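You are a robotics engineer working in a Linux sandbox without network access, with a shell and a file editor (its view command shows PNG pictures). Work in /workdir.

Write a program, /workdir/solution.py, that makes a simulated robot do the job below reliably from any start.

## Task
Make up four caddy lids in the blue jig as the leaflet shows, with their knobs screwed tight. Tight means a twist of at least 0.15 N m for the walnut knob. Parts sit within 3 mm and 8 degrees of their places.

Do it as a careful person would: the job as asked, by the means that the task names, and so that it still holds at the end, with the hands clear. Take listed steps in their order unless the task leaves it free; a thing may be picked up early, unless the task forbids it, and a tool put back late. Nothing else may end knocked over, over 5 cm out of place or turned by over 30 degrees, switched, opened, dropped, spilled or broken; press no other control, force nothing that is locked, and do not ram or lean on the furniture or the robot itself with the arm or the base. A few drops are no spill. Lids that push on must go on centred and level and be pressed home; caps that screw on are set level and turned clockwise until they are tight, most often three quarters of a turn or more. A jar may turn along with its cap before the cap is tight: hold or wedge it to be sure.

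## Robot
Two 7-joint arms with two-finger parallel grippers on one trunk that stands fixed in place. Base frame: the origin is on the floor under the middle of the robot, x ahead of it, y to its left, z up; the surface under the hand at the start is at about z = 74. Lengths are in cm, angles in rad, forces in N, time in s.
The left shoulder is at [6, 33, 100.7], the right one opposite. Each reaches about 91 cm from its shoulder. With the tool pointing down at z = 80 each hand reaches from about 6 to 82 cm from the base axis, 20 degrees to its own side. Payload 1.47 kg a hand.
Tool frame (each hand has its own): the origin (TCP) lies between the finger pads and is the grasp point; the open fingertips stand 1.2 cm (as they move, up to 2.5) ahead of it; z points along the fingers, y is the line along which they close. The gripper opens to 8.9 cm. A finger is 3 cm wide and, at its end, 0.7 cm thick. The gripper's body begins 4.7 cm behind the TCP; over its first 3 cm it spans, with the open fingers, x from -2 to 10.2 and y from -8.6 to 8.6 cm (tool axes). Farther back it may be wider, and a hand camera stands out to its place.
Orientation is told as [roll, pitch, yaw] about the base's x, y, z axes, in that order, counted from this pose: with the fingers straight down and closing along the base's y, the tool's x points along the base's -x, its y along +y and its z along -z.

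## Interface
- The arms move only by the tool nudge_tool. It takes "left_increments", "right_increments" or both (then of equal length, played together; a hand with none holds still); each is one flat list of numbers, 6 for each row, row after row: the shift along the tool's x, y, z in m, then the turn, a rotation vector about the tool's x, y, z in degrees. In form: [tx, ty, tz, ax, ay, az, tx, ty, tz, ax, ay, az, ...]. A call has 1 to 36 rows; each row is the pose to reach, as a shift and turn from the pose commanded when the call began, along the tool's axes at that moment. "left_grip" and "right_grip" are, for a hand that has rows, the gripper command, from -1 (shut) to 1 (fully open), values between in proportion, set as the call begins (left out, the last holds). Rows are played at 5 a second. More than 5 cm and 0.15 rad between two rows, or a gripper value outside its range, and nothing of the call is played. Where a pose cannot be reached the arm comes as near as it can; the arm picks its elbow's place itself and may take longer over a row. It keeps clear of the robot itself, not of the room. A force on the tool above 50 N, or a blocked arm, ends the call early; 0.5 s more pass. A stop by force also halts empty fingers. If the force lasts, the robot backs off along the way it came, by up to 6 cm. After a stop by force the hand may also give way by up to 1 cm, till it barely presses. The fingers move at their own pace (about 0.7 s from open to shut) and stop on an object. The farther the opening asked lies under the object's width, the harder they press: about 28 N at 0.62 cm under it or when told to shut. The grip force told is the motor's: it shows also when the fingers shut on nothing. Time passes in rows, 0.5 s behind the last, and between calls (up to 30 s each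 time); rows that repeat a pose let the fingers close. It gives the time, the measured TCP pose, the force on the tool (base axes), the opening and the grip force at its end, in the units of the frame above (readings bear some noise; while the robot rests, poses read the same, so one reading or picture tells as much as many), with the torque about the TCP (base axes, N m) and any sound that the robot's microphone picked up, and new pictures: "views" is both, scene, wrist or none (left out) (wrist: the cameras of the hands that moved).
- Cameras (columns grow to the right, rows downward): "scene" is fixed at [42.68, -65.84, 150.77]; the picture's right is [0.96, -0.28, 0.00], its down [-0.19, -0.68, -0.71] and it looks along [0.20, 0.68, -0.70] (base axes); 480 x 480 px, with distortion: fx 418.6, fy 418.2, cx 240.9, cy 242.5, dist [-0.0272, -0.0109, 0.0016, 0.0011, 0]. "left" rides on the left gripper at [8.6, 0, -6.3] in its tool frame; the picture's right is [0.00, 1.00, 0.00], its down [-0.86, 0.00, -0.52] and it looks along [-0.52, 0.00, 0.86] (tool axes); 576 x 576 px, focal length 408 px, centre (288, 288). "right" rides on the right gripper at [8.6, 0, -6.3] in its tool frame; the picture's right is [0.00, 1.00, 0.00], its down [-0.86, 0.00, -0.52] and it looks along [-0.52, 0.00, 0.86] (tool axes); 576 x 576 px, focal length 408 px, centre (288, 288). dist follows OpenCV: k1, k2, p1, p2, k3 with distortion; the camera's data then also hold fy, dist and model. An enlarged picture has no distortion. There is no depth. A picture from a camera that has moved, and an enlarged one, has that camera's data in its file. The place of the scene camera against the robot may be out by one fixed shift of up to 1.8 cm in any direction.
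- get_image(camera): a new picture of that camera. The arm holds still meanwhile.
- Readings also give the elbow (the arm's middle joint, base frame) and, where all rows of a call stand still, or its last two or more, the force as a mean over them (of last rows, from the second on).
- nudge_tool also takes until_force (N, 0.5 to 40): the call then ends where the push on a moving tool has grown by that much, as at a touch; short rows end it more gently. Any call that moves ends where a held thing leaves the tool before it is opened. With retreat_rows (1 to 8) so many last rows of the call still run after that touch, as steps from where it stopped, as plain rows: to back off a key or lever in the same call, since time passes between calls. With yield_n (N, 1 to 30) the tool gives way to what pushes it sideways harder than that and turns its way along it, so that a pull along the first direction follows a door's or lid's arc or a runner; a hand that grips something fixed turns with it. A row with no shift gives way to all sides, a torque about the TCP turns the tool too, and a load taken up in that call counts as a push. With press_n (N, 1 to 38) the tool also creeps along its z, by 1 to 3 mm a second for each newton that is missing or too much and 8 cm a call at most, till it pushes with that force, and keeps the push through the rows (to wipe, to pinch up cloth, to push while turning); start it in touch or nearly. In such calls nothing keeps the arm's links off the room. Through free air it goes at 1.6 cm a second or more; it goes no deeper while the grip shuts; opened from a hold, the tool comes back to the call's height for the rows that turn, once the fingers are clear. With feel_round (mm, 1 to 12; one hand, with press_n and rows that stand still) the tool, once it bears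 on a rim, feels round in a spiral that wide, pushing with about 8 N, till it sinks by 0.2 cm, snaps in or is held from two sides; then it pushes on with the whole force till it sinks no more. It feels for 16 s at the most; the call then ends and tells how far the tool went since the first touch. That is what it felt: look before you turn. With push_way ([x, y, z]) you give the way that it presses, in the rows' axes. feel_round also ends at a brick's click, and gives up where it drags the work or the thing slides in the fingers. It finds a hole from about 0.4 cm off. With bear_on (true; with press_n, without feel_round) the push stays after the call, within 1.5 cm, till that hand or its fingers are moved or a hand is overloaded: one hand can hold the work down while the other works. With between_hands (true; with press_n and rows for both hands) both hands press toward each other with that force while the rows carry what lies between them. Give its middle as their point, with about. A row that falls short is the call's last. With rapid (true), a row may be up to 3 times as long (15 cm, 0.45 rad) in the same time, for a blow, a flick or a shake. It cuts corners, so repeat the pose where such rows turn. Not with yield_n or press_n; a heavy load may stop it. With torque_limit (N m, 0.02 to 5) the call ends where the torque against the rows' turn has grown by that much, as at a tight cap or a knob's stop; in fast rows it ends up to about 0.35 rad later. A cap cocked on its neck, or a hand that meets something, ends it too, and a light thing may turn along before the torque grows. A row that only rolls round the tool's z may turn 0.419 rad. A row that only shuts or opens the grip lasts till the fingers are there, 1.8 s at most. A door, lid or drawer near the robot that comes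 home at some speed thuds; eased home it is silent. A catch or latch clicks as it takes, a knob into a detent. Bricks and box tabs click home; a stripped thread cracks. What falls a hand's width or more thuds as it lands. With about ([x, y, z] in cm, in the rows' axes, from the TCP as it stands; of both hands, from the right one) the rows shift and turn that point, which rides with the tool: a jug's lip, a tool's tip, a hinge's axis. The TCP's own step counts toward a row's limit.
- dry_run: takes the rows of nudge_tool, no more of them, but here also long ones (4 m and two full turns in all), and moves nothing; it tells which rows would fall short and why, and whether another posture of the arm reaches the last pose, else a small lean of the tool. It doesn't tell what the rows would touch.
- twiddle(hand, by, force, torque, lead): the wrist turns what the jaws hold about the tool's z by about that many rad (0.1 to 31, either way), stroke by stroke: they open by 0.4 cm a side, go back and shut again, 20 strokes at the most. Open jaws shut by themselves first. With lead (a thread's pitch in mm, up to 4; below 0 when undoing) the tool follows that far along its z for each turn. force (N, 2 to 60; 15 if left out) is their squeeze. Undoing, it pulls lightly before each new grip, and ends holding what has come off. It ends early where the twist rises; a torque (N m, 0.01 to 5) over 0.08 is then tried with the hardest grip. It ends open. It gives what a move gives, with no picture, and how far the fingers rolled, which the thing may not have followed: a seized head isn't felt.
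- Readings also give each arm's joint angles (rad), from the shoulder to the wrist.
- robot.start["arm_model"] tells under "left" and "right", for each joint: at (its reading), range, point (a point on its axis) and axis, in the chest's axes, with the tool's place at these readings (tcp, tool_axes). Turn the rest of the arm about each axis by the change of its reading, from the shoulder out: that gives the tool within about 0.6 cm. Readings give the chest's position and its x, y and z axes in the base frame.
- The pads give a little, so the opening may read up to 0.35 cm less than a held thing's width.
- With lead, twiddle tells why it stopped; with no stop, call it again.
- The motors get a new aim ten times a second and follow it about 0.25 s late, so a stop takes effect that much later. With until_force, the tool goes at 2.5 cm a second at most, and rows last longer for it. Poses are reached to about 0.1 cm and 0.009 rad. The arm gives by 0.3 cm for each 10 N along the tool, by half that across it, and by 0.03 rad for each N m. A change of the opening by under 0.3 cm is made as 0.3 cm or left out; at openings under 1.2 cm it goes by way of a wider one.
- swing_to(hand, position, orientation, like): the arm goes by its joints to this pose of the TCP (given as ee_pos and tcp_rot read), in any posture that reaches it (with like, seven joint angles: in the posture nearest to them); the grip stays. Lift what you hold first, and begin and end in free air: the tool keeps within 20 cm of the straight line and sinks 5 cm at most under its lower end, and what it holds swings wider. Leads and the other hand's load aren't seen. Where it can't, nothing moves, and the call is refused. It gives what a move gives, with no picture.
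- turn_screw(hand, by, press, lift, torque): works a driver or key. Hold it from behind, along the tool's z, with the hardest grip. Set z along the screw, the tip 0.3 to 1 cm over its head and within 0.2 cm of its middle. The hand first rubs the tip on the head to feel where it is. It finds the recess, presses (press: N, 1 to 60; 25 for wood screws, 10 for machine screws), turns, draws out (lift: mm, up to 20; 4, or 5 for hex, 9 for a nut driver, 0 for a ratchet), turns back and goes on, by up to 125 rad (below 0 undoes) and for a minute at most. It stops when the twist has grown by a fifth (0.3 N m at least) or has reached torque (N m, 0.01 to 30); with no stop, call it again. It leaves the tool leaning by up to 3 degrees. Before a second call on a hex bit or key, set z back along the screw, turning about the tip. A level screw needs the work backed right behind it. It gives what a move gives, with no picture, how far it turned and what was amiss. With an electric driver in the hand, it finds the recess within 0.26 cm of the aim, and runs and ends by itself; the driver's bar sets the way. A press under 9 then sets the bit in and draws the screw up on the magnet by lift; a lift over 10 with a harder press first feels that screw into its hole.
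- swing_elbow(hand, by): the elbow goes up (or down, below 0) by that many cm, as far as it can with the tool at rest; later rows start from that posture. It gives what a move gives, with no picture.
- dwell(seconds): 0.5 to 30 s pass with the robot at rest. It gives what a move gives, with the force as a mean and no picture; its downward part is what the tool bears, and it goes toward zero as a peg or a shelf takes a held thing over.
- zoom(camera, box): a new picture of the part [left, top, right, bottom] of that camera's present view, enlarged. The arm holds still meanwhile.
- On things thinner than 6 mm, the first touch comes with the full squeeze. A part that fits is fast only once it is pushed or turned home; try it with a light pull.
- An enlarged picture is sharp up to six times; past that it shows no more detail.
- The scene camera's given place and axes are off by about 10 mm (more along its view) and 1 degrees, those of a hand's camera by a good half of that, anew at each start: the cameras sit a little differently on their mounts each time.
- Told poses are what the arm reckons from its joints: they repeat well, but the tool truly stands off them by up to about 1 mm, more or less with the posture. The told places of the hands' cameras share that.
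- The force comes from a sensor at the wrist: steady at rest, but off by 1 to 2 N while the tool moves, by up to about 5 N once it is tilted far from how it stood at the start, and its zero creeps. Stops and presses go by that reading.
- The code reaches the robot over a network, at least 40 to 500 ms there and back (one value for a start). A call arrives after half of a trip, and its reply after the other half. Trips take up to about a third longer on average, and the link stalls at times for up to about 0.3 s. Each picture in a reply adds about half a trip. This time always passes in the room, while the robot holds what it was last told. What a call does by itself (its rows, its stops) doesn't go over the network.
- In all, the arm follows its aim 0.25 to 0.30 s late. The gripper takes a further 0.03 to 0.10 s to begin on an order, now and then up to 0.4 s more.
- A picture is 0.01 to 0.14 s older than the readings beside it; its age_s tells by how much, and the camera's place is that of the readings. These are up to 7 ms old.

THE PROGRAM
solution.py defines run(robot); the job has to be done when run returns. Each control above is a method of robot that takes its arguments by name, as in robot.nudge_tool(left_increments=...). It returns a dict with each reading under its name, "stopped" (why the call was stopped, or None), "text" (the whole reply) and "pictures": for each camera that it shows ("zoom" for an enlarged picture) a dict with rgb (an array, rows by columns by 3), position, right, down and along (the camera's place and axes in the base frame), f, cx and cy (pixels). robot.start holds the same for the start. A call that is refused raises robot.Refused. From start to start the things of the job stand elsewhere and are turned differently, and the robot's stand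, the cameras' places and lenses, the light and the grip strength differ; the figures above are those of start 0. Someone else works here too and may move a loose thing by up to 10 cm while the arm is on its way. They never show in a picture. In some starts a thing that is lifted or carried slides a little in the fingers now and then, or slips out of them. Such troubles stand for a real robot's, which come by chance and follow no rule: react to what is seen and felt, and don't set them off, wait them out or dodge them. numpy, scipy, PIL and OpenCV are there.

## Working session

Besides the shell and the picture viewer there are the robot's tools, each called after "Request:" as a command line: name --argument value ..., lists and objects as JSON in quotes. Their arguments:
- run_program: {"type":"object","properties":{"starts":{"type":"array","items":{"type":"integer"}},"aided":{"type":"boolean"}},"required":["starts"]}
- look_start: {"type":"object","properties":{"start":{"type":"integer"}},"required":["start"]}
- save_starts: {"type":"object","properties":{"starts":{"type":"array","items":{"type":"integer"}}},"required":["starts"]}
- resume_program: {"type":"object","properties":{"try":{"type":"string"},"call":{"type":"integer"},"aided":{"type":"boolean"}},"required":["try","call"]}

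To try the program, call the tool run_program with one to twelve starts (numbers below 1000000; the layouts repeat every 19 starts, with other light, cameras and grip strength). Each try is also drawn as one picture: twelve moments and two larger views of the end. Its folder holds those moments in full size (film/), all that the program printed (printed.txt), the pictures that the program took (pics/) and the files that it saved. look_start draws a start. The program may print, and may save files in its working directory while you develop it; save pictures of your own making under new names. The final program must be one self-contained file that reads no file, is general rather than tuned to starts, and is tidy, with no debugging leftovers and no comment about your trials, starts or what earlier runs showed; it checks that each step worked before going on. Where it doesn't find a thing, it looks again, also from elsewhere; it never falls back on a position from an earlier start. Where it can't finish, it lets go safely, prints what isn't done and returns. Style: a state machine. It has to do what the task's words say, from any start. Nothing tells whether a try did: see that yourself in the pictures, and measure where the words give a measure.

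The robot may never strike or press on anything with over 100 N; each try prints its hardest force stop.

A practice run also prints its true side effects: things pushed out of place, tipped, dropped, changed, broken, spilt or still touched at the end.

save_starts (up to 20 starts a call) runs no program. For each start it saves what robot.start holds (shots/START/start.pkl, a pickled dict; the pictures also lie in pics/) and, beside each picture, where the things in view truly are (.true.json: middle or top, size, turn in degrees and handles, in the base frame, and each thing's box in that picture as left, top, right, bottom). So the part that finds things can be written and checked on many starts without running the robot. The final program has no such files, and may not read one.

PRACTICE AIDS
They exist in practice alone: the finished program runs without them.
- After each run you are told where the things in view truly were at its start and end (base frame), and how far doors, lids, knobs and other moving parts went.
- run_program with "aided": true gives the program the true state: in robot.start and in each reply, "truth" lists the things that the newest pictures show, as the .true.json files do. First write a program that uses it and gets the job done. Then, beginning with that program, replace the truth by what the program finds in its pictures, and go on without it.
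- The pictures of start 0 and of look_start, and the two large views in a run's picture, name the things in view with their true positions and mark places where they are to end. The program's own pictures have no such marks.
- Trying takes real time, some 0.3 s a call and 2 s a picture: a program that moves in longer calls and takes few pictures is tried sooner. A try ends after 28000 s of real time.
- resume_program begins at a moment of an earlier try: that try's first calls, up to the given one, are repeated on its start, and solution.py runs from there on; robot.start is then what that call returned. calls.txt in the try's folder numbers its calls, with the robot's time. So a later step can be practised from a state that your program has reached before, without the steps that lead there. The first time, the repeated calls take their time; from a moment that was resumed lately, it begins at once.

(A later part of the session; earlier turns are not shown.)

```bash
cd /workdir && cat src/10_head.py src/20_shapes.py src/30_view.py
```

```text
"""Makes up four caddy lids in the blue jig: cores, seals, bamboo tops, then knobs screwed tight.

Lengths are in cm and angles in rad, in the robot's base frame unless a name says otherwise.
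"""
from contextlib import suppress
from dataclasses import dataclass, replace
from functools import cached_property
from itertools import combinations, product
from operator import attrgetter, itemgetter

import cv2
import numpy as np
from scipy.optimize import least_squares, linear_sum_assignment
from scipy.spatial.transform import Rotation

TABLE = 74.0
UP = np.array([0.0, 0.0, 1.0])
QUARTER = np.pi / 2


# ---------------------------------------------------------------- poses

def wrap(angle, period=2 * np.pi):
    return (angle + period / 2) % period - period / 2


def turn(vector):
    return Rotation.from_rotvec(vector).as_matrix()


def turn_vector(matrix):
    return Rotation.from_matrix(matrix).as_rotvec()


def unit(vectors):
    return vectors / (np.linalg.norm(vectors, axis=-1, keepdims=True) + 1e-9)


class Pose:
    """A rigid placement; the columns of rot are its axes."""

    def __init__(self, pos=(0, 0, 0), rot=None):
        self.pos = np.array(pos, float)
        self.rot = np.eye(3) if rot is None else np.array(rot, float)

    @staticmethod
    def level(pos, yaw=0.0):
        return Pose(pos, turn(UP * yaw))

    @staticmethod
    def tool(pos, yaw, pitch=0.0, roll=0.0):
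        """A hand pointing down and turned by yaw. Its closing line slopes by roll; pitch lifts the camera's side."""
        return Pose(pos, turn(UP * yaw) @ turn([roll, 0, 0]) @ turn([0, pitch + np.pi, 0]))

    def __matmul__(self, other):
        if isinstance(other, Pose):
            return Pose(self.pos + self.rot @ other.pos, self.rot @ other.rot)
        return np.asarray(other) @ self.rot.T + self.pos

    def inverse(self):
        return Pose(-self.rot.T @ self.pos, self.rot.T)

    def shifted(self, shift):
        return Pose(self.pos + shift, self.rot)

    def nudged(self, step):
        """Shifted and turned along its own axes by the six numbers of step."""
        return self @ Pose(step[:3], turn(np.array(step[3:], float)))

    def spun(self, angle, centre):
        """Turned about the plumb line through centre."""
        spin = turn(UP * angle)
        return Pose(centre + spin @ (self.pos - centre), spin @ self.rot)

    def backed(self, distance):
        """Drawn back along its own z."""
        return self.shifted(-distance * self.rot[:, 2])

    def at_height(self, z):
        return Pose([*self.pos[:2], z], self.rot)

    @property
    def yaw(self):
        return np.arctan2(-self.rot[0, 1], self.rot[1, 1])

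    @property
    def tilt(self):
        return np.arccos(np.clip(self.rot[2, 2], -1, 1))


class Setback(Exception):
    """A step did not work out."""


class OutOfReach(Setback):
    """The arm has no way to a pose."""


def apart(a, b):
    """Horizontal distance between two poses."""
    return np.linalg.norm((a.pos - b.pos)[:2])


# ---------------------------------------------------------------- shapes

def polygon(sides, half, z):
    """Corners, anticlockwise, of a square of that half width or of a circle of that radius."""
    angles = (np.arange(sides) + 0.5) * 2 * np.pi / sides
    radius = half * np.sqrt(2) if sides == 4 else half
    return np.column_stack([radius * np.cos(angles), radius * np.sin(angles), np.full(sides, z)])


def edge_samples(start, end, face_a, face_b, sharp, spacing=0.6):
    """Rows of point, direction, the normals of the two faces, and whether a crease shows."""
    count = max(1, round(np.linalg.norm(end - start) / spacing))
    return [np.r_[start + (end - start) * (k + 0.5) / count, unit(end - start), face_a, face_b, sharp]
            for k in range(count)]


class Solid:
    """A convex stack of rings, each given as (half width, height)."""

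    def __init__(self, sides, *rings):
        self.rings = np.array([polygon(sides, *ring) for ring in rings])
        following = np.roll(self.rings, -1, axis=1)
        walls = unit(np.cross(following[:-1] - self.rings[:-1], self.rings[1:] - self.rings[:-1]))
        faces = np.concatenate([np.tile(-UP, (1, sides, 1)), walls, np.tile(UP, (1, sides, 1))])
        self.normals = faces.reshape(-1, 3)
        self.offsets = (faces * np.concatenate([self.rings[:1], self.rings])).sum(2).ravel()
        self.samples = []
        for i, k in product(range(len(rings)), range(sides)):
            top = i == len(rings) - 1
            self.samples += edge_samples(self.rings[i, k], following[i, k], faces[i, k], faces[i + 1, k],
                                         top or i == 0 or sides == 4)
            if not top and rings[i + 1][1] - rings[i][1] > 0.3:
                self.samples += edge_samples(self.rings[i, k], self.rings[i + 1, k], walls[i, k - 1],
                                             walls[i, k], False, spacing=0.35)

    def hides(self, points, eye):
        gap = self.offsets - points @ self.normals.T
        rate = (eye - points) @ self.normals.T
        crossing = gap / np.where(np.abs(rate) < 1e-9, 1e-9, rate)
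        enters = np.where(rate < 0, crossing, 0).max(1)
        leaves = np.where(rate >= 0, crossing, 1).min(1)
        return leaves - enters > 0.002


class Shape:
    """The edges of a thing in its own frame. holes are rims on its upper face, hollows on its underside."""
    signed = False

    def __init__(self, *solids, holes=(), hollows=()):
        self.solids, self.holes = solids, holes
        samples = [row for solid in solids for row in solid.samples]
        for rims, face in ((holes, UP), (hollows, -UP)):
            for rim in rims:
                for start, end in zip(rim, np.roll(rim, -1, axis=0)):
                    samples += edge_samples(start, end, face, face, True)
        self.samples = np.array(samples)
        self.corners = np.concatenate([solid.rings.reshape(-1, 3) for solid in solids])

    def edges(self, eye):
        """Points and directions of the edges that show from eye."""
        points = self.samples[:, :3]
        first, second = ((unit(eye - points) * self.samples[:, k:k + 3]).sum(1) for k in (6, 9))
        shows = (first * second < 0) | ((np.minimum(first, second) > 0.1) & (self.samples[:, 12] > 0))
        for solid in self.solids:
            shows[shows] = ~solid.hides(points[shows], eye)
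        return points[shows], self.samples[shows, 3:6]


class JigShape:
    """The outlines of the jig's blue body; its origin is at the height of the pockets' floor."""
    signed = True
    FLOOR, DEPTH, CHAMFER = 0.8, 0.7, 0.12
    BODY, PLATE, LABEL, POCKET = (8.53, 8.53), (9.0, 11.5), (0.81, 2.51), (2.265, 2.265)
    POCKETS = np.array([(x, y, 0.0) for x, y in product((4.8, -4.8), (4.8, -4.8))])
    PALE_PATCHES = [np.array(list(product((-x, x), ys, zs))) for x, ys, zs in (
        (9.2, (8.5, 11.7), (-0.8, 0)), (9.2, (-8.5, -11.7), (-0.8, 0)), (0.95, (-2.65, 2.65), (0.7, 0.75)))]

    def __init__(self):
        body, label = self.outline((0, 0, 0), self.BODY, 1, 15), self.outline((0, 0, 0), self.LABEL, -1, 7)
        pockets = [row for centre in self.POCKETS for row in self.outline(centre, self.POCKET, -1, 7)]
        self.points, self.outward = np.array(body + label + pockets).transpose(1, 0, 2)
        self.on_body, self.on_label, _ = np.repeat(np.eye(3, dtype=bool), (len(body), len(label), len(pockets)), 1)

    @staticmethod
    def outline(centre, halves, sign, count):
        rows = []
        for axis, side, share in product((0, 1), (1, -1), np.linspace(-0.75, 0.75, count)):
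            normal, along = np.eye(3)[axis] * side, np.eye(3)[1 - axis]
            rows.append((centre + normal * halves[axis] + along * halves[1 - axis] * share, normal * sign))
        return rows

    def edges(self, eye):
        """Where the blue ends as seen from eye; the blue lies to the left of each direction."""
        faces_eye = ((eye - self.points) * self.outward).sum(1) > 0
        heights = np.where(self.on_label, self.DEPTH + 0.03, np.where(faces_eye, 0, self.DEPTH - self.CHAMFER))
        shows = ~(self.on_body & faces_eye & (self.outward[:, 0] != 0))
        return (self.points + np.outer(heights, UP))[shows], np.cross(UP, self.outward)[shows]

    def pattern(self, yaw, cell):
        """A top view, 1 on the blue and 0 elsewhere, with NaN outside the jig's surroundings."""
        steps = np.arange(-round(15 / cell), round(15 / cell) + 1) * cell
        x, y = np.meshgrid(steps, steps, indexing="ij")
        local = np.abs(np.dstack([x, y]) @ turn(UP * yaw)[:2, :2])
        blue = (local < self.BODY).all(2) & ~(local < self.LABEL).all(2)
        blue &= ~(np.abs(local - self.POCKETS[0, :2]) < self.POCKET).all(2)
        return np.where((local < np.add(self.BODY, 1.5)).all(2), blue, np.nan)


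JIG = JigShape()


def core_solids(z):
    """Base, step and stud of a core whose underside is at z."""
    return (Solid(4, (2.2, z + 0.08), (2.2, z + 1.38)), Solid(4, (1.8, z + 1.38), (1.8, z + 2.1), (1.66, z + 2.29)),
            Solid(8, (0.3, z + 2.29), (0.3, z + 3.58), (0.21, z + 3.7)))


@dataclass(frozen=True)
class Grip:
    """Two opposite faces that the fingers can close on. The frame's y runs through their middles."""
    frame: Pose
    width: float
    halves: tuple       # the faces' half sizes along the frame's x and z
    cost: float = 0.0


def side_grips(count, width, half, low, high):
    return [Grip(Pose.level(UP * (low + high) / 2, yaw), width, (half, (high - low) / 2))
            for yaw in np.arange(count) * 2 * np.pi / count]


@dataclass(frozen=True, eq=False)
class Kind:
    """A kind of part. Its frame's origin is the middle of its underside, and heights count from there."""
    name: str
    shape: Shape        # on its own
    seated: Shape       # as it shows on the parts that went in before it
    grips: list         # the usual one first
    body: float         # height without the stud
    height: float       # height with the stud
    seat: float         # how far over the pocket's floor it comes to rest
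    lead_in: float      # how far over its seat it may first touch
    snag: float         # the least height over its seat from which feeling round helps it in
    hover: float        # how far back from its seat it lets the camera see past it
    tip_height: float   # the fingertips' lowest point
    squeeze: float      # how far under its width the fingers are asked to go
    settling: dict      # by tilt in degrees, the cost of letting it go so: low where it ends upright
    square: bool = True

    @property
    def width(self):
        return self.grips[0].width

    @property
    def middle(self):
        return UP * self.body / 2

    def cost_of_tilt(self, tilt):
        return np.interp(np.degrees(tilt), list(self.settling), list(self.settling.values()))


CORE_SHAPE = Shape(*core_solids(0))
RING, LID = Solid(4, (2.55, 0), (2.55, 0.5)), Solid(4, (2.8, 0), (2.8, 1.2))
KNOB_SHAPE = Shape(Solid(24, (0.9, 0), (0.9, 0.5)), Solid(24, (0.9, 0.5), (1.3, 1.0), (1.3, 2.25), (1.055, 2.6)),
                   hollows=[polygon(12, 0.37, 0)])
WALL_GRIPS = [Grip(Pose.level(UP * 0.25, yaw) @ Pose((0, side * 2.2, 0)), 0.7, (0.6, 0.25), cost=1.5)
              for yaw, side in product(np.arange(4) * QUARTER, (1, -1))]
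END_GRIPS = [Grip(Pose(UP * 1.3, turn([side * QUARTER, 0, 0])), 2.6, (0.6, 0.6), cost=1.0) for side in (1, -1)]

CORE = Kind("core", CORE_SHAPE, CORE_SHAPE, side_grips(4, 4.4, 2.2, 0.08, 1.38),
            body=2.3, height=3.7, seat=0.0, lead_in=0.7, snag=0.25, hover=7.0, tip_height=0.8, squeeze=1.6,
            settling={0: 0, 50: 4, 70: 13, 98: 13, 110: 25})
SEAL = Kind("seal", Shape(RING, holes=[polygon(4, 1.845, 0.5)]), Shape(RING, core_solids(-1.4)[2]),
            side_grips(4, 5.1, 2.55, 0, 0.5) + WALL_GRIPS,
            body=0.5, height=0.5, seat=1.4, lead_in=0.9, snag=0.25, hover=6.0, tip_height=-0.4, squeeze=0.7,
            settling={0: 0, 65: 5, 90: 13, 115: 5, 180: 0})
TOP = Kind("top", Shape(LID, holes=[polygon(12, 0.4, 1.2)], hollows=[polygon(4, 1.9, 0)]),
           Shape(LID, core_solids(-1.9)[2]), side_grips(4, 5.6, 2.8, 0, 1.2),
           body=1.2, height=1.2, seat=1.9, lead_in=1.8, snag=0.9, hover=6.0, tip_height=0.25, squeeze=1.2,
           settling={0: 0, 70: 6, 80: 12, 95: 13, 103: 30})
KNOB = Kind("knob", KNOB_SHAPE, KNOB_SHAPE, side_grips(24, 2.6, 0.5, 1.0, 2.25) + END_GRIPS,
            body=2.6, height=2.6, seat=3.63, lead_in=0.2, snag=np.inf, hover=3.5, tip_height=0.5, squeeze=2.6,
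            settling={0: 0, 18: 4, 35: 24, 90: 16, 125: 22, 140: 34}, square=False)
KINDS = (CORE, SEAL, TOP, KNOB)
RAILS = 1.5          # height of the rails on which the seals are laid out
THREAD = 0.53        # how far a knob sinks from the thread's start till it is tight
PITCH = 0.1          # how far it sinks in one turn

# ---------------------------------------------------------------- pictures

class Grid:
    """Cells on a level plane in front of the robot; rows run along x and columns along y."""

    def __init__(self, cell):
        self.cell = cell
        self.corner = np.array([12.0, -85.0])
        self.x, self.y = np.meshgrid(np.arange(12, 115, cell), np.arange(-85, 85, cell), indexing="ij")

    def points(self, z):
        return np.dstack([self.x, self.y, np.full_like(self.x, z)])

    def place(self, index):
        return self.corner + np.asarray(index) * self.cell

    def read(self, image, points):
        index = np.rint((points[..., :2] - self.corner) / self.cell).astype(int)
        return image[np.clip(index[..., 0], 0, image.shape[0] - 1), np.clip(index[..., 1], 0, image.shape[1] - 1)]

    def round(self, point, radius):
        return np.hypot(self.x - point[0], self.y - point[1]) < radius

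    def disc(self, radius, hole=0.0):
        steps = np.arange(-round(radius / self.cell), round(radius / self.cell) + 1) * self.cell
        distance = np.hypot(*np.meshgrid(steps, steps))
        return ((distance <= radius) & (distance >= hole)).astype(np.uint8)


GRID = Grid(0.3)


class View:
    """A picture with its camera. mount corrects the camera's told place; bench is the table's colour."""
    DIRECTIONS = 8

    def __init__(self, picture, mount=np.zeros(6), bench=None):
        self.rgb = picture["rgb"].astype(np.float32)
        self.focal = picture["f"]
        self.centre = np.array([picture["cx"], picture["cy"]]) - 0.5
        self.told = Pose(picture["position"], np.column_stack([picture[k] for k in ("right", "down", "along")]))
        self.camera = self.told.nudged(mount)
        self.bench = bench
        self.clear = np.zeros(self.rgb.shape[:2], np.uint8)
        self.clear[3:-3, 3:-3] = 1
        self.strengths = {}

    def project(self, points, camera=None):
        local = (camera or self.camera).inverse() @ points
        return local[..., :2] / np.maximum(local[..., 2:], 0.5) * self.focal + self.centre

    def index(self, pixels):
        pixels = np.clip(np.rint(pixels), 0, np.array(self.clear.shape[::-1]) - 1).astype(int)
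        return pixels[..., 1], pixels[..., 0]

    def shows(self, points):
        return self.clear[self.index(self.project(points))] > 0

    def commands(self, points):
        """Whether the camera looks down on the points steeply enough to make out parts there."""
        offset = self.camera.pos - points
        return np.linalg.norm(offset[..., :2], axis=-1) < 1.7 * offset[..., 2]

    def pixels_per_cm(self, point):
        return self.focal / max((self.camera.inverse() @ point)[2], 1.0)

    def outline(self, points):
        """A mask of the convex hull of these points."""
        hull = cv2.convexHull(np.rint(np.clip(self.project(points), -5000, 5000)).astype(np.int32))
        return cv2.fillConvexPoly(np.zeros_like(self.clear), hull, 1)

    def blank(self, points):
        """Leaves out of all searches what lies behind the hull of these points."""
        self.clear[self.outline(points) > 0] = 0
        self.strengths.clear()

    def from_above(self, image, z):
        """The image laid out on GRID at height z, and which cells the picture shows."""
        pixels = self.project(GRID.points(z))
        return image[self.index(pixels)], self.clear[self.index(pixels)] > 0

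    @cached_property
    def ground(self):
        """For each pixel, the point at the table's height that it looks at."""
        rows, columns = np.indices(self.clear.shape)
        rays = np.dstack([(np.dstack([columns, rows]) - self.centre) / self.focal, np.ones_like(rows)])
        rays = rays @ self.camera.rot.T
        return self.camera.pos + rays * (TABLE - self.camera.pos[2]) / np.minimum(rays[..., 2:], -0.05)

    @cached_property
    def smooth(self):
        return cv2.GaussianBlur(self.rgb, (0, 0), 0.9)

    @cached_property
    def tones(self):
        """Redness, blueness and lightness of each pixel, as logarithms."""
        red, green, blue = cv2.split(np.log(cv2.GaussianBlur(self.rgb, (0, 0), 1.3) + 8))
        return np.dstack([red - green, blue - green, green])

    @cached_property
    def colours(self):
        """Masks of the colours of the things, told apart by how they differ from the table.

        Brightly lit table may be as pale as a seal, but only a seal's wall is narrow as well.
        """
        red, blue, light = cv2.split(self.tones - self.bench)
        table = (np.abs(red) < 0.045) & (np.abs(blue) < 0.06) & (light > -1.3)
        if table.mean() > 0.05:
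            light = light - np.median(light[table])
        pale = (light > 0.2) & (np.abs(red - 0.06) < 0.08) & (np.abs(blue - 0.06) < 0.08)
        narrow = cv2.morphologyEx(light, cv2.MORPH_TOPHAT, np.ones((45, 45), np.uint8)) > 0.2
        return {"table": table, "pale": pale,
                "core": (light < -0.3) & (blue > 0.035) & (np.abs(red - 0.07) < 0.065) & (blue - red < 0.13),
                "seal": pale & narrow,
                "top": (red > 0.12) & (blue < 0.1 * np.minimum(light, 0) - 0.16) & (red + blue < 0.08),
                "knob": (red > 0.11) & (blue > np.minimum(0.19 * light + 0.04, 0.12 - red)) & (light < -0.2)}

    def colour_share(self, kind, pose):
        """How much of the outline of a part at this pose has its colour; NaN if the picture cannot tell."""
        corners = pose @ kind.shape.corners
        if not (self.shows(corners).all() and self.commands(pose.pos)):
            return np.nan
        return self.colours[kind.name][self.outline(corners) > 0].mean()

    def strength(self, slack):
        """For each direction, how plain an edge across it lies within slack pixels: 0 to 1."""
        if slack not in self.strengths:
            if slack == 0:
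                log = np.log(self.smooth + 12)
                gx, gy = (cv2.Sobel(log, cv2.CV_32F, *order) / 8 for order in ((1, 0), (0, 1)))
                xx, xy, yy = (gx * gx).mean(2), (gx * gy).mean(2), (gy * gy).mean(2)
                angles = np.arange(self.DIRECTIONS, dtype=np.float32) * np.pi / self.DIRECTIONS
                rates = np.array([np.sqrt(np.abs(c * c * xx + 2 * c * s * xy + s * s * yy))
                                  for c, s in zip(np.cos(angles), np.sin(angles))])
                excess = np.maximum(rates - np.roll(rates, self.DIRECTIONS // 2, axis=0) - 0.005, 0)
                self.strengths[0] = excess / (excess + 0.04) * self.clear
            else:
                disc = cv2.getStructuringElement(cv2.MORPH_ELLIPSE, (2 * slack + 1,) * 2)
                self.strengths[slack] = np.array([cv2.dilate(layer, disc) for layer in self.strength(0)])
        return self.strengths[slack]

    def model_edges(self, shape, pose):
        """The shape's edge points in its own frame, their pixels, and the edges' normals in the picture."""
        points, directions = shape.edges(pose.inverse() @ self.camera.pos)
        pixels = self.project(pose @ points)
        along = unit(self.project(pose @ (points + 0.05 * directions)) - pixels)
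        return points, pixels, along[:, ::-1] * (-1, 1)

    def search(self, shape, poses, shifts, slack):
        """The pose, among all poses with all shifts, whose edges the picture bears out best."""
        strength = self.strength(int(np.clip(round(slack * self.pixels_per_cm(poses[0].pos)), 1, 6)))
        best, best_score = poses[0], -1.0
        for pose in poses:
            points, _, normals = self.model_edges(shape, pose)
            layers = np.rint(np.arctan2(normals[:, 1], normals[:, 0]) / np.pi * self.DIRECTIONS).astype(int)
            rows, columns = self.index(self.project((pose @ points)[None] + shifts[:, None]))
            scores = strength[layers % self.DIRECTIONS, rows, columns].sum(1)
            scores = scores / (0.7 * self.clear[rows, columns].sum(1) + 0.3 * len(points))
            if scores.max() > best_score:
                best, best_score = pose.shifted(shifts[scores.argmax()]), scores.max()
        return best

    def find_edges(self, shape, pose, reach):
        """The picture's edges within reach pixels of the shape's, and how many were looked for."""
        points, pixels, normals = self.model_edges(shape, pose)
        seen = self.clear[self.index(pixels)] > 0
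        points, pixels, normals = points[seen], pixels[seen], normals[seen]
        if not seen.any():
            return points, pixels, normals, 0
        steps = np.arange(-reach - 1, reach + 1.1, 0.5)
        profiles = 0
        for aside in (-1.5, 0, 1.5):
            line = (pixels + aside * normals[:, ::-1] * (-1, 1))[:, None] + steps[:, None] * normals[:, None]
            profiles = profiles + cv2.remap(self.smooth, line.astype(np.float32), None, cv2.INTER_CUBIC) / 3
        slopes = np.gradient(profiles, 0.5, axis=1)
        slopes = slopes[..., 0] if shape.signed else np.sqrt((slopes ** 2).mean(2))
        contrast = slopes / (profiles.mean(2) + 12)
        peaks = (slopes[:, 1:-1] >= slopes[:, :-2]) & (slopes[:, 1:-1] > slopes[:, 2:])
        merit = peaks * (slopes if shape.signed else np.sqrt(np.abs(contrast)))[:, 1:-1]
        at = (merit * np.exp(-0.5 * (steps[1:-1] / reach) ** 2)).argmax(1) + 1
        each = np.arange(len(at))
        before, peak, after = (slopes[each, at + k] for k in (-1, 0, 1))
        offsets = steps[at] + 0.25 * np.clip((after - before) / (2 * peak - before - after + 1e-6), -1, 1)
        found = peaks[each, at - 1] & (contrast[each, at] > 0.025) & (peak > 1.2)
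        return points[found], (pixels + offsets[:, None] * normals)[found], normals[found], len(points)


def fit(views, shape, pose, spread, reaches=None):
    """Draws the pose to the pictures' edges; spread is how far each of its six numbers may stray.

    Returns the pose and the share of the shape's edges that the pictures bear out.
    """
    step, stiffness = np.zeros(6), 1 / np.square(spread)
    for reach in reaches or (max(4, 0.2 * views[0].pixels_per_cm(pose.pos)), 3.5, 2.5, 2):
        edges = [view.find_edges(shape, pose.nudged(step), reach) for view in views]

        def misses(trial):
            moved = pose.nudged(trial)
            return np.concatenate([((view.project(moved @ points) - pixels) * normals).sum(1)
                                   for view, (points, pixels, normals, _) in zip(views, edges)])

        if len(misses(step)) < 12:
            return pose, 0.0
        for _ in range(4):
            miss = misses(step)
            slope = np.column_stack([misses(step + d) - miss for d in np.eye(6) * 1e-4]) / 1e-4
            weighted = slope.T / (1 + (miss / (0.3 * reach)) ** 2)
            step = step - np.linalg.solve(weighted @ slope + np.diag(stiffness), weighted @ miss + stiffness * step)
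    return pose.nudged(step), (np.abs(misses(step)) < 1.2).sum() / sum(sought for *_, sought in edges)


def lattice(reach, step, axes=np.eye(3)[:2]):
    """Shifts that fill a square or cube along the given axes."""
    steps = np.arange(-round(reach / step), round(reach / step) + 1) * step
    return np.array(list(product(steps, repeat=len(axes)))) @ axes


def find_jig(view, yaws):
    """A rough pose of the jig from the blue in one picture, and how well the blue matches: 0 to 1."""
    z = TABLE + JIG.FLOOR
    blue, seen = view.from_above(view.tones[..., 1] - view.tones[..., 0] > 0.33, z + JIG.DEPTH)
    blue, other = (blue & seen).astype(np.float32), (~blue & seen).astype(np.float32)
    best = (None, 0.0)
    for yaw in yaws:
        pattern = JIG.pattern(yaw, GRID.cell)
        inside, outside = (np.float32(pattern == value) for value in (1, 0))
        match = (cv2.filter2D(blue - other, -1, inside / inside.sum(), borderType=cv2.BORDER_CONSTANT)
                 + cv2.filter2D(other - 2 * blue, -1, outside / outside.sum(), borderType=cv2.BORDER_CONSTANT)) / 2
        if match.max() > best[1]:
            place = GRID.place(np.unravel_index(match.argmax(), match.shape))
            best = (Pose.level([*place, z], yaw), match.max())
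    return best


def sight_jig(view, rough):
    """The jig's pose in the camera's frame, found without trusting the camera's mount; None if it does not show."""
    tries = []
    for along in (0, 1.2, -1.2, 2.4, -2.4):
        view.camera = view.told.nudged(np.r_[0, 0, along, 0, 0, 0])
        tries.append((*find_jig(view, [rough.yaw]), view.camera))
    pose, match, view.camera = max(tries, key=lambda found: found[1])
    if match < 0.5 or apart(pose, rough) > 5:
        return None
    pose, _ = fit([view], JIG, pose, (2, 2, 2, 0.03, 0.03, 0.1), reaches=(12, 8, 5, 3, 2))
    pose, support = fit([view], JIG, pose, (2, 2, 2, 0.1, 0.1, 0.1), reaches=(2, 2))
    return view.camera.inverse() @ pose if support > 0.7 else None


def calibrate(sightings, rough):
    """The camera's mount and the jig's pose that agree best with pairs of told camera and sighted jig."""
    def placed(x):
        return Pose.level([x[6], x[7], TABLE + JIG.FLOOR + x[8]], x[9])

    def misses(x):
        gaps = [placed(x).inverse() @ told.nudged(x[:6]) @ sighted for told, sighted in sightings]
        each = [np.r_[gap.pos, turn_vector(gap.rot)] / (0.05, 0.05, 0.05, 0.004, 0.004, 0.002) for gap in gaps]
        return np.concatenate(each + [x[:6] / (0.5, 0.5, 1, 0.01, 0.01, 0.01), [x[8] / 0.08]])

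    best = least_squares(misses, np.r_[np.zeros(6), rough.pos[:2], 0, rough.yaw], loss="soft_l1", f_scale=2,
                         x_scale="jac").x
    return best[:6], placed(best)
```

```bash
cd /workdir && cat src/35_find.py src/50_bench.py
```

```text
def share(mask, kernel):
    """For each cell, how much of the kernel round it the mask fills."""
    return cv2.filter2D(np.float32(mask), -1, kernel / kernel.sum())


def peaks(match, least, spacing):
    """Yields the best cells of match in turn, spacing cm apart, down to the value least."""
    for _ in range(10):
        index = np.unravel_index(match.argmax(), match.shape)
        if match[index] < least:
            return
        cv2.circle(match, (int(index[1]), int(index[0])), round(spacing / GRID.cell), 0, -1)
        yield index


def borne_out(views, shape, pose):
    """How well a pose accounts for the pictures: its edge points that show in them, less a toll for each sought."""
    edges = [view.find_edges(shape, pose, 1.5) for view in views]
    return np.mean([len(points) - 0.4 * sought for points, _, _, sought in edges])


def is_upturned(view, kind, pose):
    """Whether what passes for an upright part at this pose is rather one that lies upside down."""
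    upturned = pose @ Pose(UP * kind.body, turn([np.pi, 0, 0]))
    upturned, _ = fit([view], kind.shape, upturned, (0.3, 0.3, 0.08, 0.004, 0.004, 0.05 if kind.square else 1e-4))
    return borne_out([view], kind.shape, upturned) > borne_out([view], kind.shape, pose) + 2


def pin_down(view, kind, rough, reach):
    """The pose of a level part that lies within reach of rough, at any turn, and the picture's support for it."""
    turns = np.radians(np.arange(0, 90, 6)) if kind.square else [0]
    spread = (0.5, 0.5, 0.08, 0.004, 0.004, 0.1 if kind.square else 1e-4)
    poses = [Pose.level(rough, yaw) for yaw in turns]
    starts = [view.search(kind.shape, poses, lattice(within, 0.15), 0.12) for within in (0.3 * reach, reach)]
    return max((fit([view], kind.shape, start, spread) for start in starts), key=itemgetter(1))


def find_parts(view, kind, floor):
    """Poses of the parts of this kind that the picture shows standing at about the height floor."""
    z, half = floor + 0.7 * kind.body, kind.width / 2
    colour, seen = view.from_above(view.colours[kind.name], z)
    colour &= seen
    around = GRID.disc(1.5 * half + 1.6, 1.5 * half + 0.7)
    match = share(colour, GRID.disc(half + 0.3, 1.9)) / 0.7 - 2 * share(colour, GRID.disc(1.4)) if kind is SEAL \
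        else share(colour, GRID.disc(0.9 * half))
    match -= 1.5 * share(colour, around)
    match[~view.commands(GRID.points(z))] = 0
    table = view.from_above(view.colours["table"], z)[0]
    alone = share(table | ~seen, around)
    if kind is SEAL:
        match[(share(table, GRID.disc(1.2)) > 0.5) != (floor == TABLE)] = 0
    found = []
    for index in peaks(match, 0.4, 1.6 * half):
        pose, support = pin_down(view, kind, [*GRID.place(index), floor], 0.9)
        if (view.shows(pose @ kind.shape.corners).mean() > 0.7 and support > (0.78 if alone[index] < 0.7 else 0.62)
                and not (kind in (TOP, KNOB) and is_upturned(view, kind, pose))):
            found.append(pose)
    return found


def find_held(view, kind, expected):
    """The pose of a part between the fingers, which may have slid along them, and the support for it."""
    def merit(found):
        pose, support = found
        slide = expected.inverse() @ pose
        shown, usual = (len(view.model_edges(kind.shape, each)[0]) for each in (pose, expected))
        return support * min(1, shown / usual) - 0.12 * np.linalg.norm(slide.pos) - 0.5 * slide.tilt

    shifts, spin = lattice(1.0, 0.08, expected.rot.T[[0, 2]]), 0.02 if kind.square else 1e-4
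    fits = [fit([view], kind.shape, expected, (0.2, 0.15, 0.04, 0.01, 0.01, spin))]
    for pitch in np.radians(np.arange(-20, 21, 4)):
        start = view.search(kind.shape, [expected.nudged([0, 0, 0, 0, pitch, 0])], shifts, 0.08)
        fits.append(fit([view], kind.shape, start, (0.3, 0.15, 0.3, 0.01, 0.1, spin)))
    slid = max(fits[1:], key=merit)
    return slid if merit(slid) > merit(fits[0]) + 0.06 else fits[0]


def find_seated(view, kind, expected, play):
    """The pose of a part in the jig, within about play of where it belongs, and the support for it."""
    pose = view.search(kind.seated, [expected], lattice(play, 0.06), 0.08)
    spread = (0.3, 0.3, play / 3, play / 30, play / 30, 0.05 if kind.square else 1e-4)
    return fit([view], kind.seated, pose, spread)


def find_clues(views, evidence, kind):
    """Points at which the pictures agree on a patch of the kind's colour that nothing known accounts for."""
    half = kind.width / 2
    heights = TABLE + np.arange(0.5, 5.6) if len(views) > 1 else [TABLE + 1.3]
    matches = []
    for z in heights:
        match, count = 0, 0
        for view, speaks in zip(views, evidence):
            colour, seen = view.from_above(speaks > 0.5, z)
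            seen &= view.commands(GRID.points(z))
            colour &= seen
            match = match + share(colour, GRID.disc(1.15 * half)) - share(colour, GRID.disc(2.2 * half, 1.5 * half))
            count = count + seen
        matches.append(match / np.maximum(count, 0.7 * len(views)))
    levels = np.argmax(matches, axis=0)
    return [np.r_[GRID.place(index), heights[levels[index]]]
            for index in peaks(np.max(matches, axis=0), 0.1 if kind is SEAL else 0.2, 1.5 * half)]


class Window:
    """The evidence of one picture round a point, against which silhouettes are tried at several shifts."""
    PIXELS, HALF, PLAY = 5, 27, 16      # per cm; half the size of a silhouette; how far it may be shifted

    def __init__(self, view, evidence, point, shifts):
        self.view, self.origin, self.scale = view, view.project(point), self.PIXELS / view.pixels_per_cm(point)
        corner = self.HALF + self.PLAY - self.scale * self.origin
        self.evidence = cv2.warpAffine(cv2.GaussianBlur(evidence, (0, 0), 0.4 / self.scale),
                                       np.column_stack([self.scale * np.eye(2), corner]),
                                       (2 * (self.HALF + self.PLAY) + 1,) * 2)
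        self.offsets = self.PLAY + np.clip(np.rint(self.place(point + shifts)).astype(int), -self.PLAY, self.PLAY)

    def place(self, points):
        return (self.view.project(points) - self.origin) * self.scale

    def scores(self, shape, pose):
        """For each shift, the evidence that the shape's silhouette covers, in square cm."""
        silhouette = np.zeros((2 * self.HALF + 1,) * 2, np.float32)
        solids = [(solid.rings.reshape(-1, 3), 1) for solid in shape.solids[:2]]
        for points, value in solids + [(rim, 0) for rim in shape.holes]:
            hull = cv2.convexHull(np.rint(16 * (self.place(pose @ points) + self.HALF)).astype(np.int32))
            cv2.fillConvexPoly(silhouette, hull, value, shift=4)
        covered = cv2.matchTemplate(self.evidence, silhouette, cv2.TM_CCORR)
        return covered[self.offsets[:, 1], self.offsets[:, 0]] / self.PIXELS ** 2


def attitudes(kind):
    """Yields, for each way that the part's axis may point, its turns about that axis."""
    spins = np.radians(np.arange(0, 90, 15)) if kind.square else [0]
    for tilt in np.radians(np.arange(0, 91 if kind is SEAL else 181, 15)):
        for heading in np.linspace(0, 2 * np.pi, max(1, round(24 * np.sin(tilt))), endpoint=False):
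            yield [turn(UP * heading) @ turn([0, tilt, 0]) @ turn(UP * (spin - heading * kind.square))
                   for spin in spins]


def match_silhouettes(views, evidence, kind, point):
    """Rough poses of a part near a point, one for each way that its axis may point, the likeliest first."""
    shifts = lattice(1.5, 0.25, np.eye(3))
    windows = [Window(view, speaks, point, shifts) for view, speaks in zip(views, evidence)]

    def placed(rot):
        pose = Pose(point - rot @ kind.middle, rot)
        scores = sum(window.scores(kind.shape, pose) for window in windows)
        scores[(pose @ kind.shape.corners)[:, 2].min() + shifts[:, 2] < TABLE - 0.6] = -np.inf
        return -scores.max(), pose.shifted(shifts[scores.argmax()])

    best = [min(map(placed, rots), key=itemgetter(0)) for rots in attitudes(kind)]
    return [pose for _, pose in sorted(best, key=itemgetter(0))]


def find_astray(views, evidence, kind, point):
    """The pose of a part that lies in any attitude about a point, and how well it accounts for the pictures."""
    def fitted(rough):
        spread = (0.5, 0.5, 0.5, 0.2, 0.2, 0.2 if kind.square else 1e-4)
        pose, support = fit(views, kind.shape, rough, spread, reaches=(8, 6, 4, 3, 2))
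        cover = np.mean([Window(view, speaks, pose @ kind.middle, np.zeros((1, 3))).scores(kind.shape, pose)
                         for view, speaks in zip(views, evidence)]) / kind.width ** 2
        return pose, cover + borne_out(views, kind.shape, pose) / 60, support

    for _ in range(3):
        poses = match_silhouettes(views, evidence, kind, point)
        shift = poses[0] @ kind.middle - point
        point = point + shift
        if np.abs(shift).max() < 0.8:
            break
    pose, merit, support = max(map(fitted, poses[:30]), key=itemgetter(1))
    lowest = (pose @ kind.shape.corners)[:, 2].min()
    return pose.shifted(UP * (TABLE - lowest) * (lowest < TABLE + 0.25)), merit * (support > 0.5)


def find_rise(before, after, resting):
    """How far a top that was resting about there has risen between two pictures."""
    start, _ = find_seated(before, TOP, resting, 0.2)
    pose = after.search(TOP.seated, [start], lattice(0.6, 0.03, UP[None]), 0.05)
    pose, _ = fit([after], TOP.seated, pose, (0.05, 0.05, 0.3, 0.01, 0.01, 0.01))
    return pose.pos[2] - start.pos[2]


# ---------------------------------------------------------------- the table

STEEP = 4       # a gap above something counts so many times a gap beside it, as heights are known better


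@dataclass(eq=False)
class Part:
    kind: Kind
    pose: Pose
    detail: float = 0.0     # pixels per cm of the picture that gave the pose
    astray: bool = False    # it does not stand level on the table or on the rails
    pocket: int = None      # for a knob that stands on a stud, that stud's pocket


def box(pose, half_x, half_y, top):
    return (*pose.pos[:2], pose.yaw, half_x, half_y, top)


def part_boxes(kind, pose):
    """Upright boxes round the solids of a part."""
    rows = []
    for solid in kind.shape.solids:
        corners = Pose.level((0, 0, 0), -pose.yaw) @ (pose @ solid.rings.reshape(-1, 3))
        low, high = corners.min(0), corners.max(0)
        middle = Pose.level((0, 0, 0), pose.yaw) @ Pose((low + high) / 2)
        rows.append(box(middle, *(high - low)[:2] / 2, high[2]))
    return rows


def box_gaps(points, boxes):
    """Distances from each point to each box; boxes stand on the table."""
    x, y, yaw, half_x, half_y, top = np.transpose(boxes)
    dx, dy, cos, sin = points[:, :1] - x, points[:, 1:2] - y, np.cos(yaw), np.sin(yaw)
    beyond = np.array([np.abs(cos * dx + sin * dy) - half_x, np.abs(cos * dy - sin * dx) - half_y,
                       STEEP * (points[:, 2:] - top)])
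    return np.linalg.norm(np.maximum(beyond, 0), axis=0)


def room(points, boxes):
    """How near the points come to the table or to a box."""
    return min(box_gaps(points, boxes).min(), STEEP * (points[:, 2].min() - TABLE))


def seat_of(jig, pocket, kind):
    return jig @ Pose(JIG.POCKETS[pocket] + UP * kind.seat)


def sits(kind, pose, seat):
    """Whether a part at this pose counts as lying at that seat."""
    off = seat.inverse() @ pose
    if kind is KNOB:
        return apart(pose, seat) < 0.5 and abs(off.pos[2]) < 0.9 and off.tilt < 0.3
    return np.linalg.norm(off.pos) < 0.3 and off.tilt < 0.07 and abs(wrap(off.yaw, QUARTER)) < 0.1


def table_colour(views, jig):
    """The tones of the table, taken from a band round the jig."""
    local = np.abs(jig.inverse() @ GRID.points(TABLE))[..., :2]
    band = (local < np.add(JIG.PLATE, 8)).all(2) & (local > np.add(JIG.PLATE, 1.5)).any(2)
    laid_out = [view.from_above(view.tones, TABLE) for view in views]
    return np.median(np.concatenate([tones[band & seen] for tones, seen in laid_out]), axis=0)


class Bench:
    """What is known of the table: the loose parts, what the pockets hold, and what stands in the way."""

    def __init__(self, jig):
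        self.jig = jig
        self.loose = []
        self.stacks = [0] * len(JIG.POCKETS)
        self.rails = []
        self.rail_yaw = None
        self.bare, self.low, self.surface = np.zeros((3, *GRID.x.shape), bool)
        self.from_leaflet = self.from_others = np.full(GRID.x.shape, np.inf)
        self.low |= GRID.round(jig.pos, np.hypot(*JIG.PLATE) + 1)

    @property
    def due(self):
        """The kind of part that is to go in next, or None once all are in."""
        return (*KINDS, None)[min(self.stacks)]

    def open_pockets(self, kind):
        return [pocket for pocket, count in enumerate(self.stacks) if count == KINDS.index(kind)]

    def parts(self, kind):
        return [part for part in self.loose if part.kind is kind]

    def missing(self):
        """Whether a part that is due is neither in the jig nor known on the table."""
        return self.due is not None and len(self.parts(self.due)) < len(self.open_pockets(self.due))

    def seated(self, jig, but=None):
        """The kind and pose of the parts in the jig, save those of one pocket."""
        return [(kind, seat_of(jig, pocket, kind))
                for pocket, count in enumerate(self.stacks) if pocket != but for kind in KINDS[:count]]

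    def standing(self, without=None):
        """The kind and pose of every part whose place is known, save one."""
        return [(part.kind, part.pose) for part in self.loose if part is not without] + self.seated(self.jig)

    # -------- pictures

    def hide_stacks(self, view, jig, but=None):
        for kind, pose in self.seated(jig, but):
            view.blank(pose @ (kind.shape.corners * 1.05))

    def evidence(self, view):
        """For each pixel, how much it speaks for or against a part that is due and not yet known: -1 to 1."""
        alike, hidden = ~GRID.read(self.surface, view.ground), np.zeros_like(view.clear)
        for kind, pose in self.standing():
            outline = view.outline(pose @ (kind.shape.corners * 1.06 - UP * 0.05))
            hidden |= outline
            alike |= (outline > 0) & (kind is self.due)
        against = 0.6 * hidden - 1
        if self.due is SEAL:
            against[view.colours["pale"]] = 0
            for patch in JIG.PALE_PATCHES:
                alike |= view.outline(self.jig @ patch) > 0
        return np.float32(np.where(view.colours[self.due.name], ~alike, against) * view.clear)

    def note_table(self, view):
        """Adds the bare table that the picture shows. Whatever large thing hides the rest counts as tall.

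        A patch of the table's colour that is cut off from the jig is taken for part of such a thing.
        """
        table, seen = view.from_above(view.colours["table"], TABLE)
        self.bare |= cv2.morphologyEx(np.uint8(table & seen), cv2.MORPH_OPEN, GRID.disc(0.9)) > 0
        _, patches = cv2.connectedComponents(np.uint8(self.bare | self.low))
        unknown = np.uint8(patches != GRID.read(patches, self.jig.pos))
        tall = (cv2.morphologyEx(unknown, cv2.MORPH_OPEN, GRID.disc(4.5))
                | cv2.morphologyEx(unknown, cv2.MORPH_OPEN, np.ones_like(GRID.disc(4.2))))
        self.surface = tall == 0
        tall &= np.maximum.accumulate(self.surface, axis=0)
        behind_jig = np.abs(GRID.y - self.jig.pos[1]) < 30
        self.from_leaflet, self.from_others = (cv2.distanceTransform(1 - tall * part, cv2.DIST_L2, 5) * GRID.cell
                                               for part in (behind_jig, ~behind_jig))

    def note_parts(self, view, kind):
        """Brings the list of loose parts up to date with the picture. Returns those that it shows."""
        shown = []
        for floor in (TABLE + RAILS, TABLE) if kind is SEAL else (TABLE,):
            for pose in find_parts(view, kind, floor):
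                seen = Part(kind, pose, view.pixels_per_cm(pose.pos))
                part = next((part for part in self.parts(kind) if apart(pose, part.pose) < 0.8 * kind.width), seen)
                if part.astray or part in shown:
                    continue
                if part is seen:
                    self.loose.append(part)
                elif seen.detail > 0.8 * part.detail or apart(pose, part.pose) > 0.8:
                    part.pose, part.detail = pose, seen.detail
                shown.append(part)
        for part in self.parts(kind):
            if part not in shown and not part.astray and view.colour_share(kind, part.pose) < 0.1:
                self.loose.remove(part)
        if kind is SEAL:
            self.note_rails()
        return shown

    def note_rails(self):
        """The seals lie in pairs on two rails, and closer together along a rail than across."""
        poses = [part.pose for part in self.parts(SEAL) if part.pose.pos[2] > TABLE + RAILS / 2 and not part.astray]
        if len(poses) >= 3 and self.rail_yaw is None:
            first, second = min(combinations(poses, 2), key=lambda pair: apart(*pair))
            self.rail_yaw = np.arctan2(*(second.pos - first.pos)[1::-1])
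        for pose in poses:
            self.low |= GRID.round(pose.pos, 6)
        if self.rail_yaw is not None:
            self.rails = [rail for rail in self.rails if all(apart(rail, pose) > 3 for pose in poses)]
            self.rails += [Pose.level(pose.pos, self.rail_yaw) for pose in poses]

    def recount(self, views):
        """Strikes from the stacks those parts of whose colour none of the pictures shows anything."""
        for pocket in range(len(self.stacks)):
            for kind in KINDS[:self.stacks[pocket]][::-1]:
                if not all(view.colour_share(kind, seat_of(self.jig, pocket, kind)) < 0.05 for view in views):
                    break
                self.stacks[pocket] -= 1

    # -------- room

    def tall_gap(self, points):
        """How near the points come to anything tall. The leaflet leans back; the rest counts as upright."""
        lean = 0.5 * np.maximum(points[..., 2:] - TABLE - 1.5, 0) * (1, 0, 0)
        return min(GRID.read(self.from_others, points).min(), GRID.read(self.from_leaflet, points - lean).min())

    def boxes(self, without=None):
        """Everything low that stands on the table, save one part."""
        floor = TABLE + JIG.FLOOR
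        rows = [box(self.jig, *JIG.PLATE, floor + 0.2), box(self.jig, *JIG.BODY, floor + JIG.DEPTH)]
        for rail in self.rails:
            rows += [box(rail, 4.2, 1.6, TABLE + RAILS), box(rail, 4.2, 4.6, TABLE + 0.4)]
        return np.array(rows + [row for kind, pose in self.standing(without) for row in part_boxes(kind, pose)])

    def clear_height(self):
        """A height at which a part may be carried over everything low."""
        return max(self.boxes()[:, 5].max(), TABLE + CORE.height) + 1.1

    def free_spots(self, near, count=10):
        """Some places on the bare table with room for a part and the fingers, as near to a point as may be."""
        solid = cv2.morphologyEx(np.uint8(self.bare), cv2.MORPH_CLOSE, GRID.disc(1.5))
        points = GRID.points(TABLE)[::6, ::6][cv2.erode(solid, GRID.disc(6))[::6, ::6] > 0]
        points = points[box_gaps(points, self.boxes()).min(1) > 6.5]
        spots = []
        while len(points) and len(spots) < count:
            spots.append(points[np.linalg.norm(points - near, axis=1).argmin()])
            points = points[np.linalg.norm(points - spots[-1], axis=1) > 6]
        return spots
```

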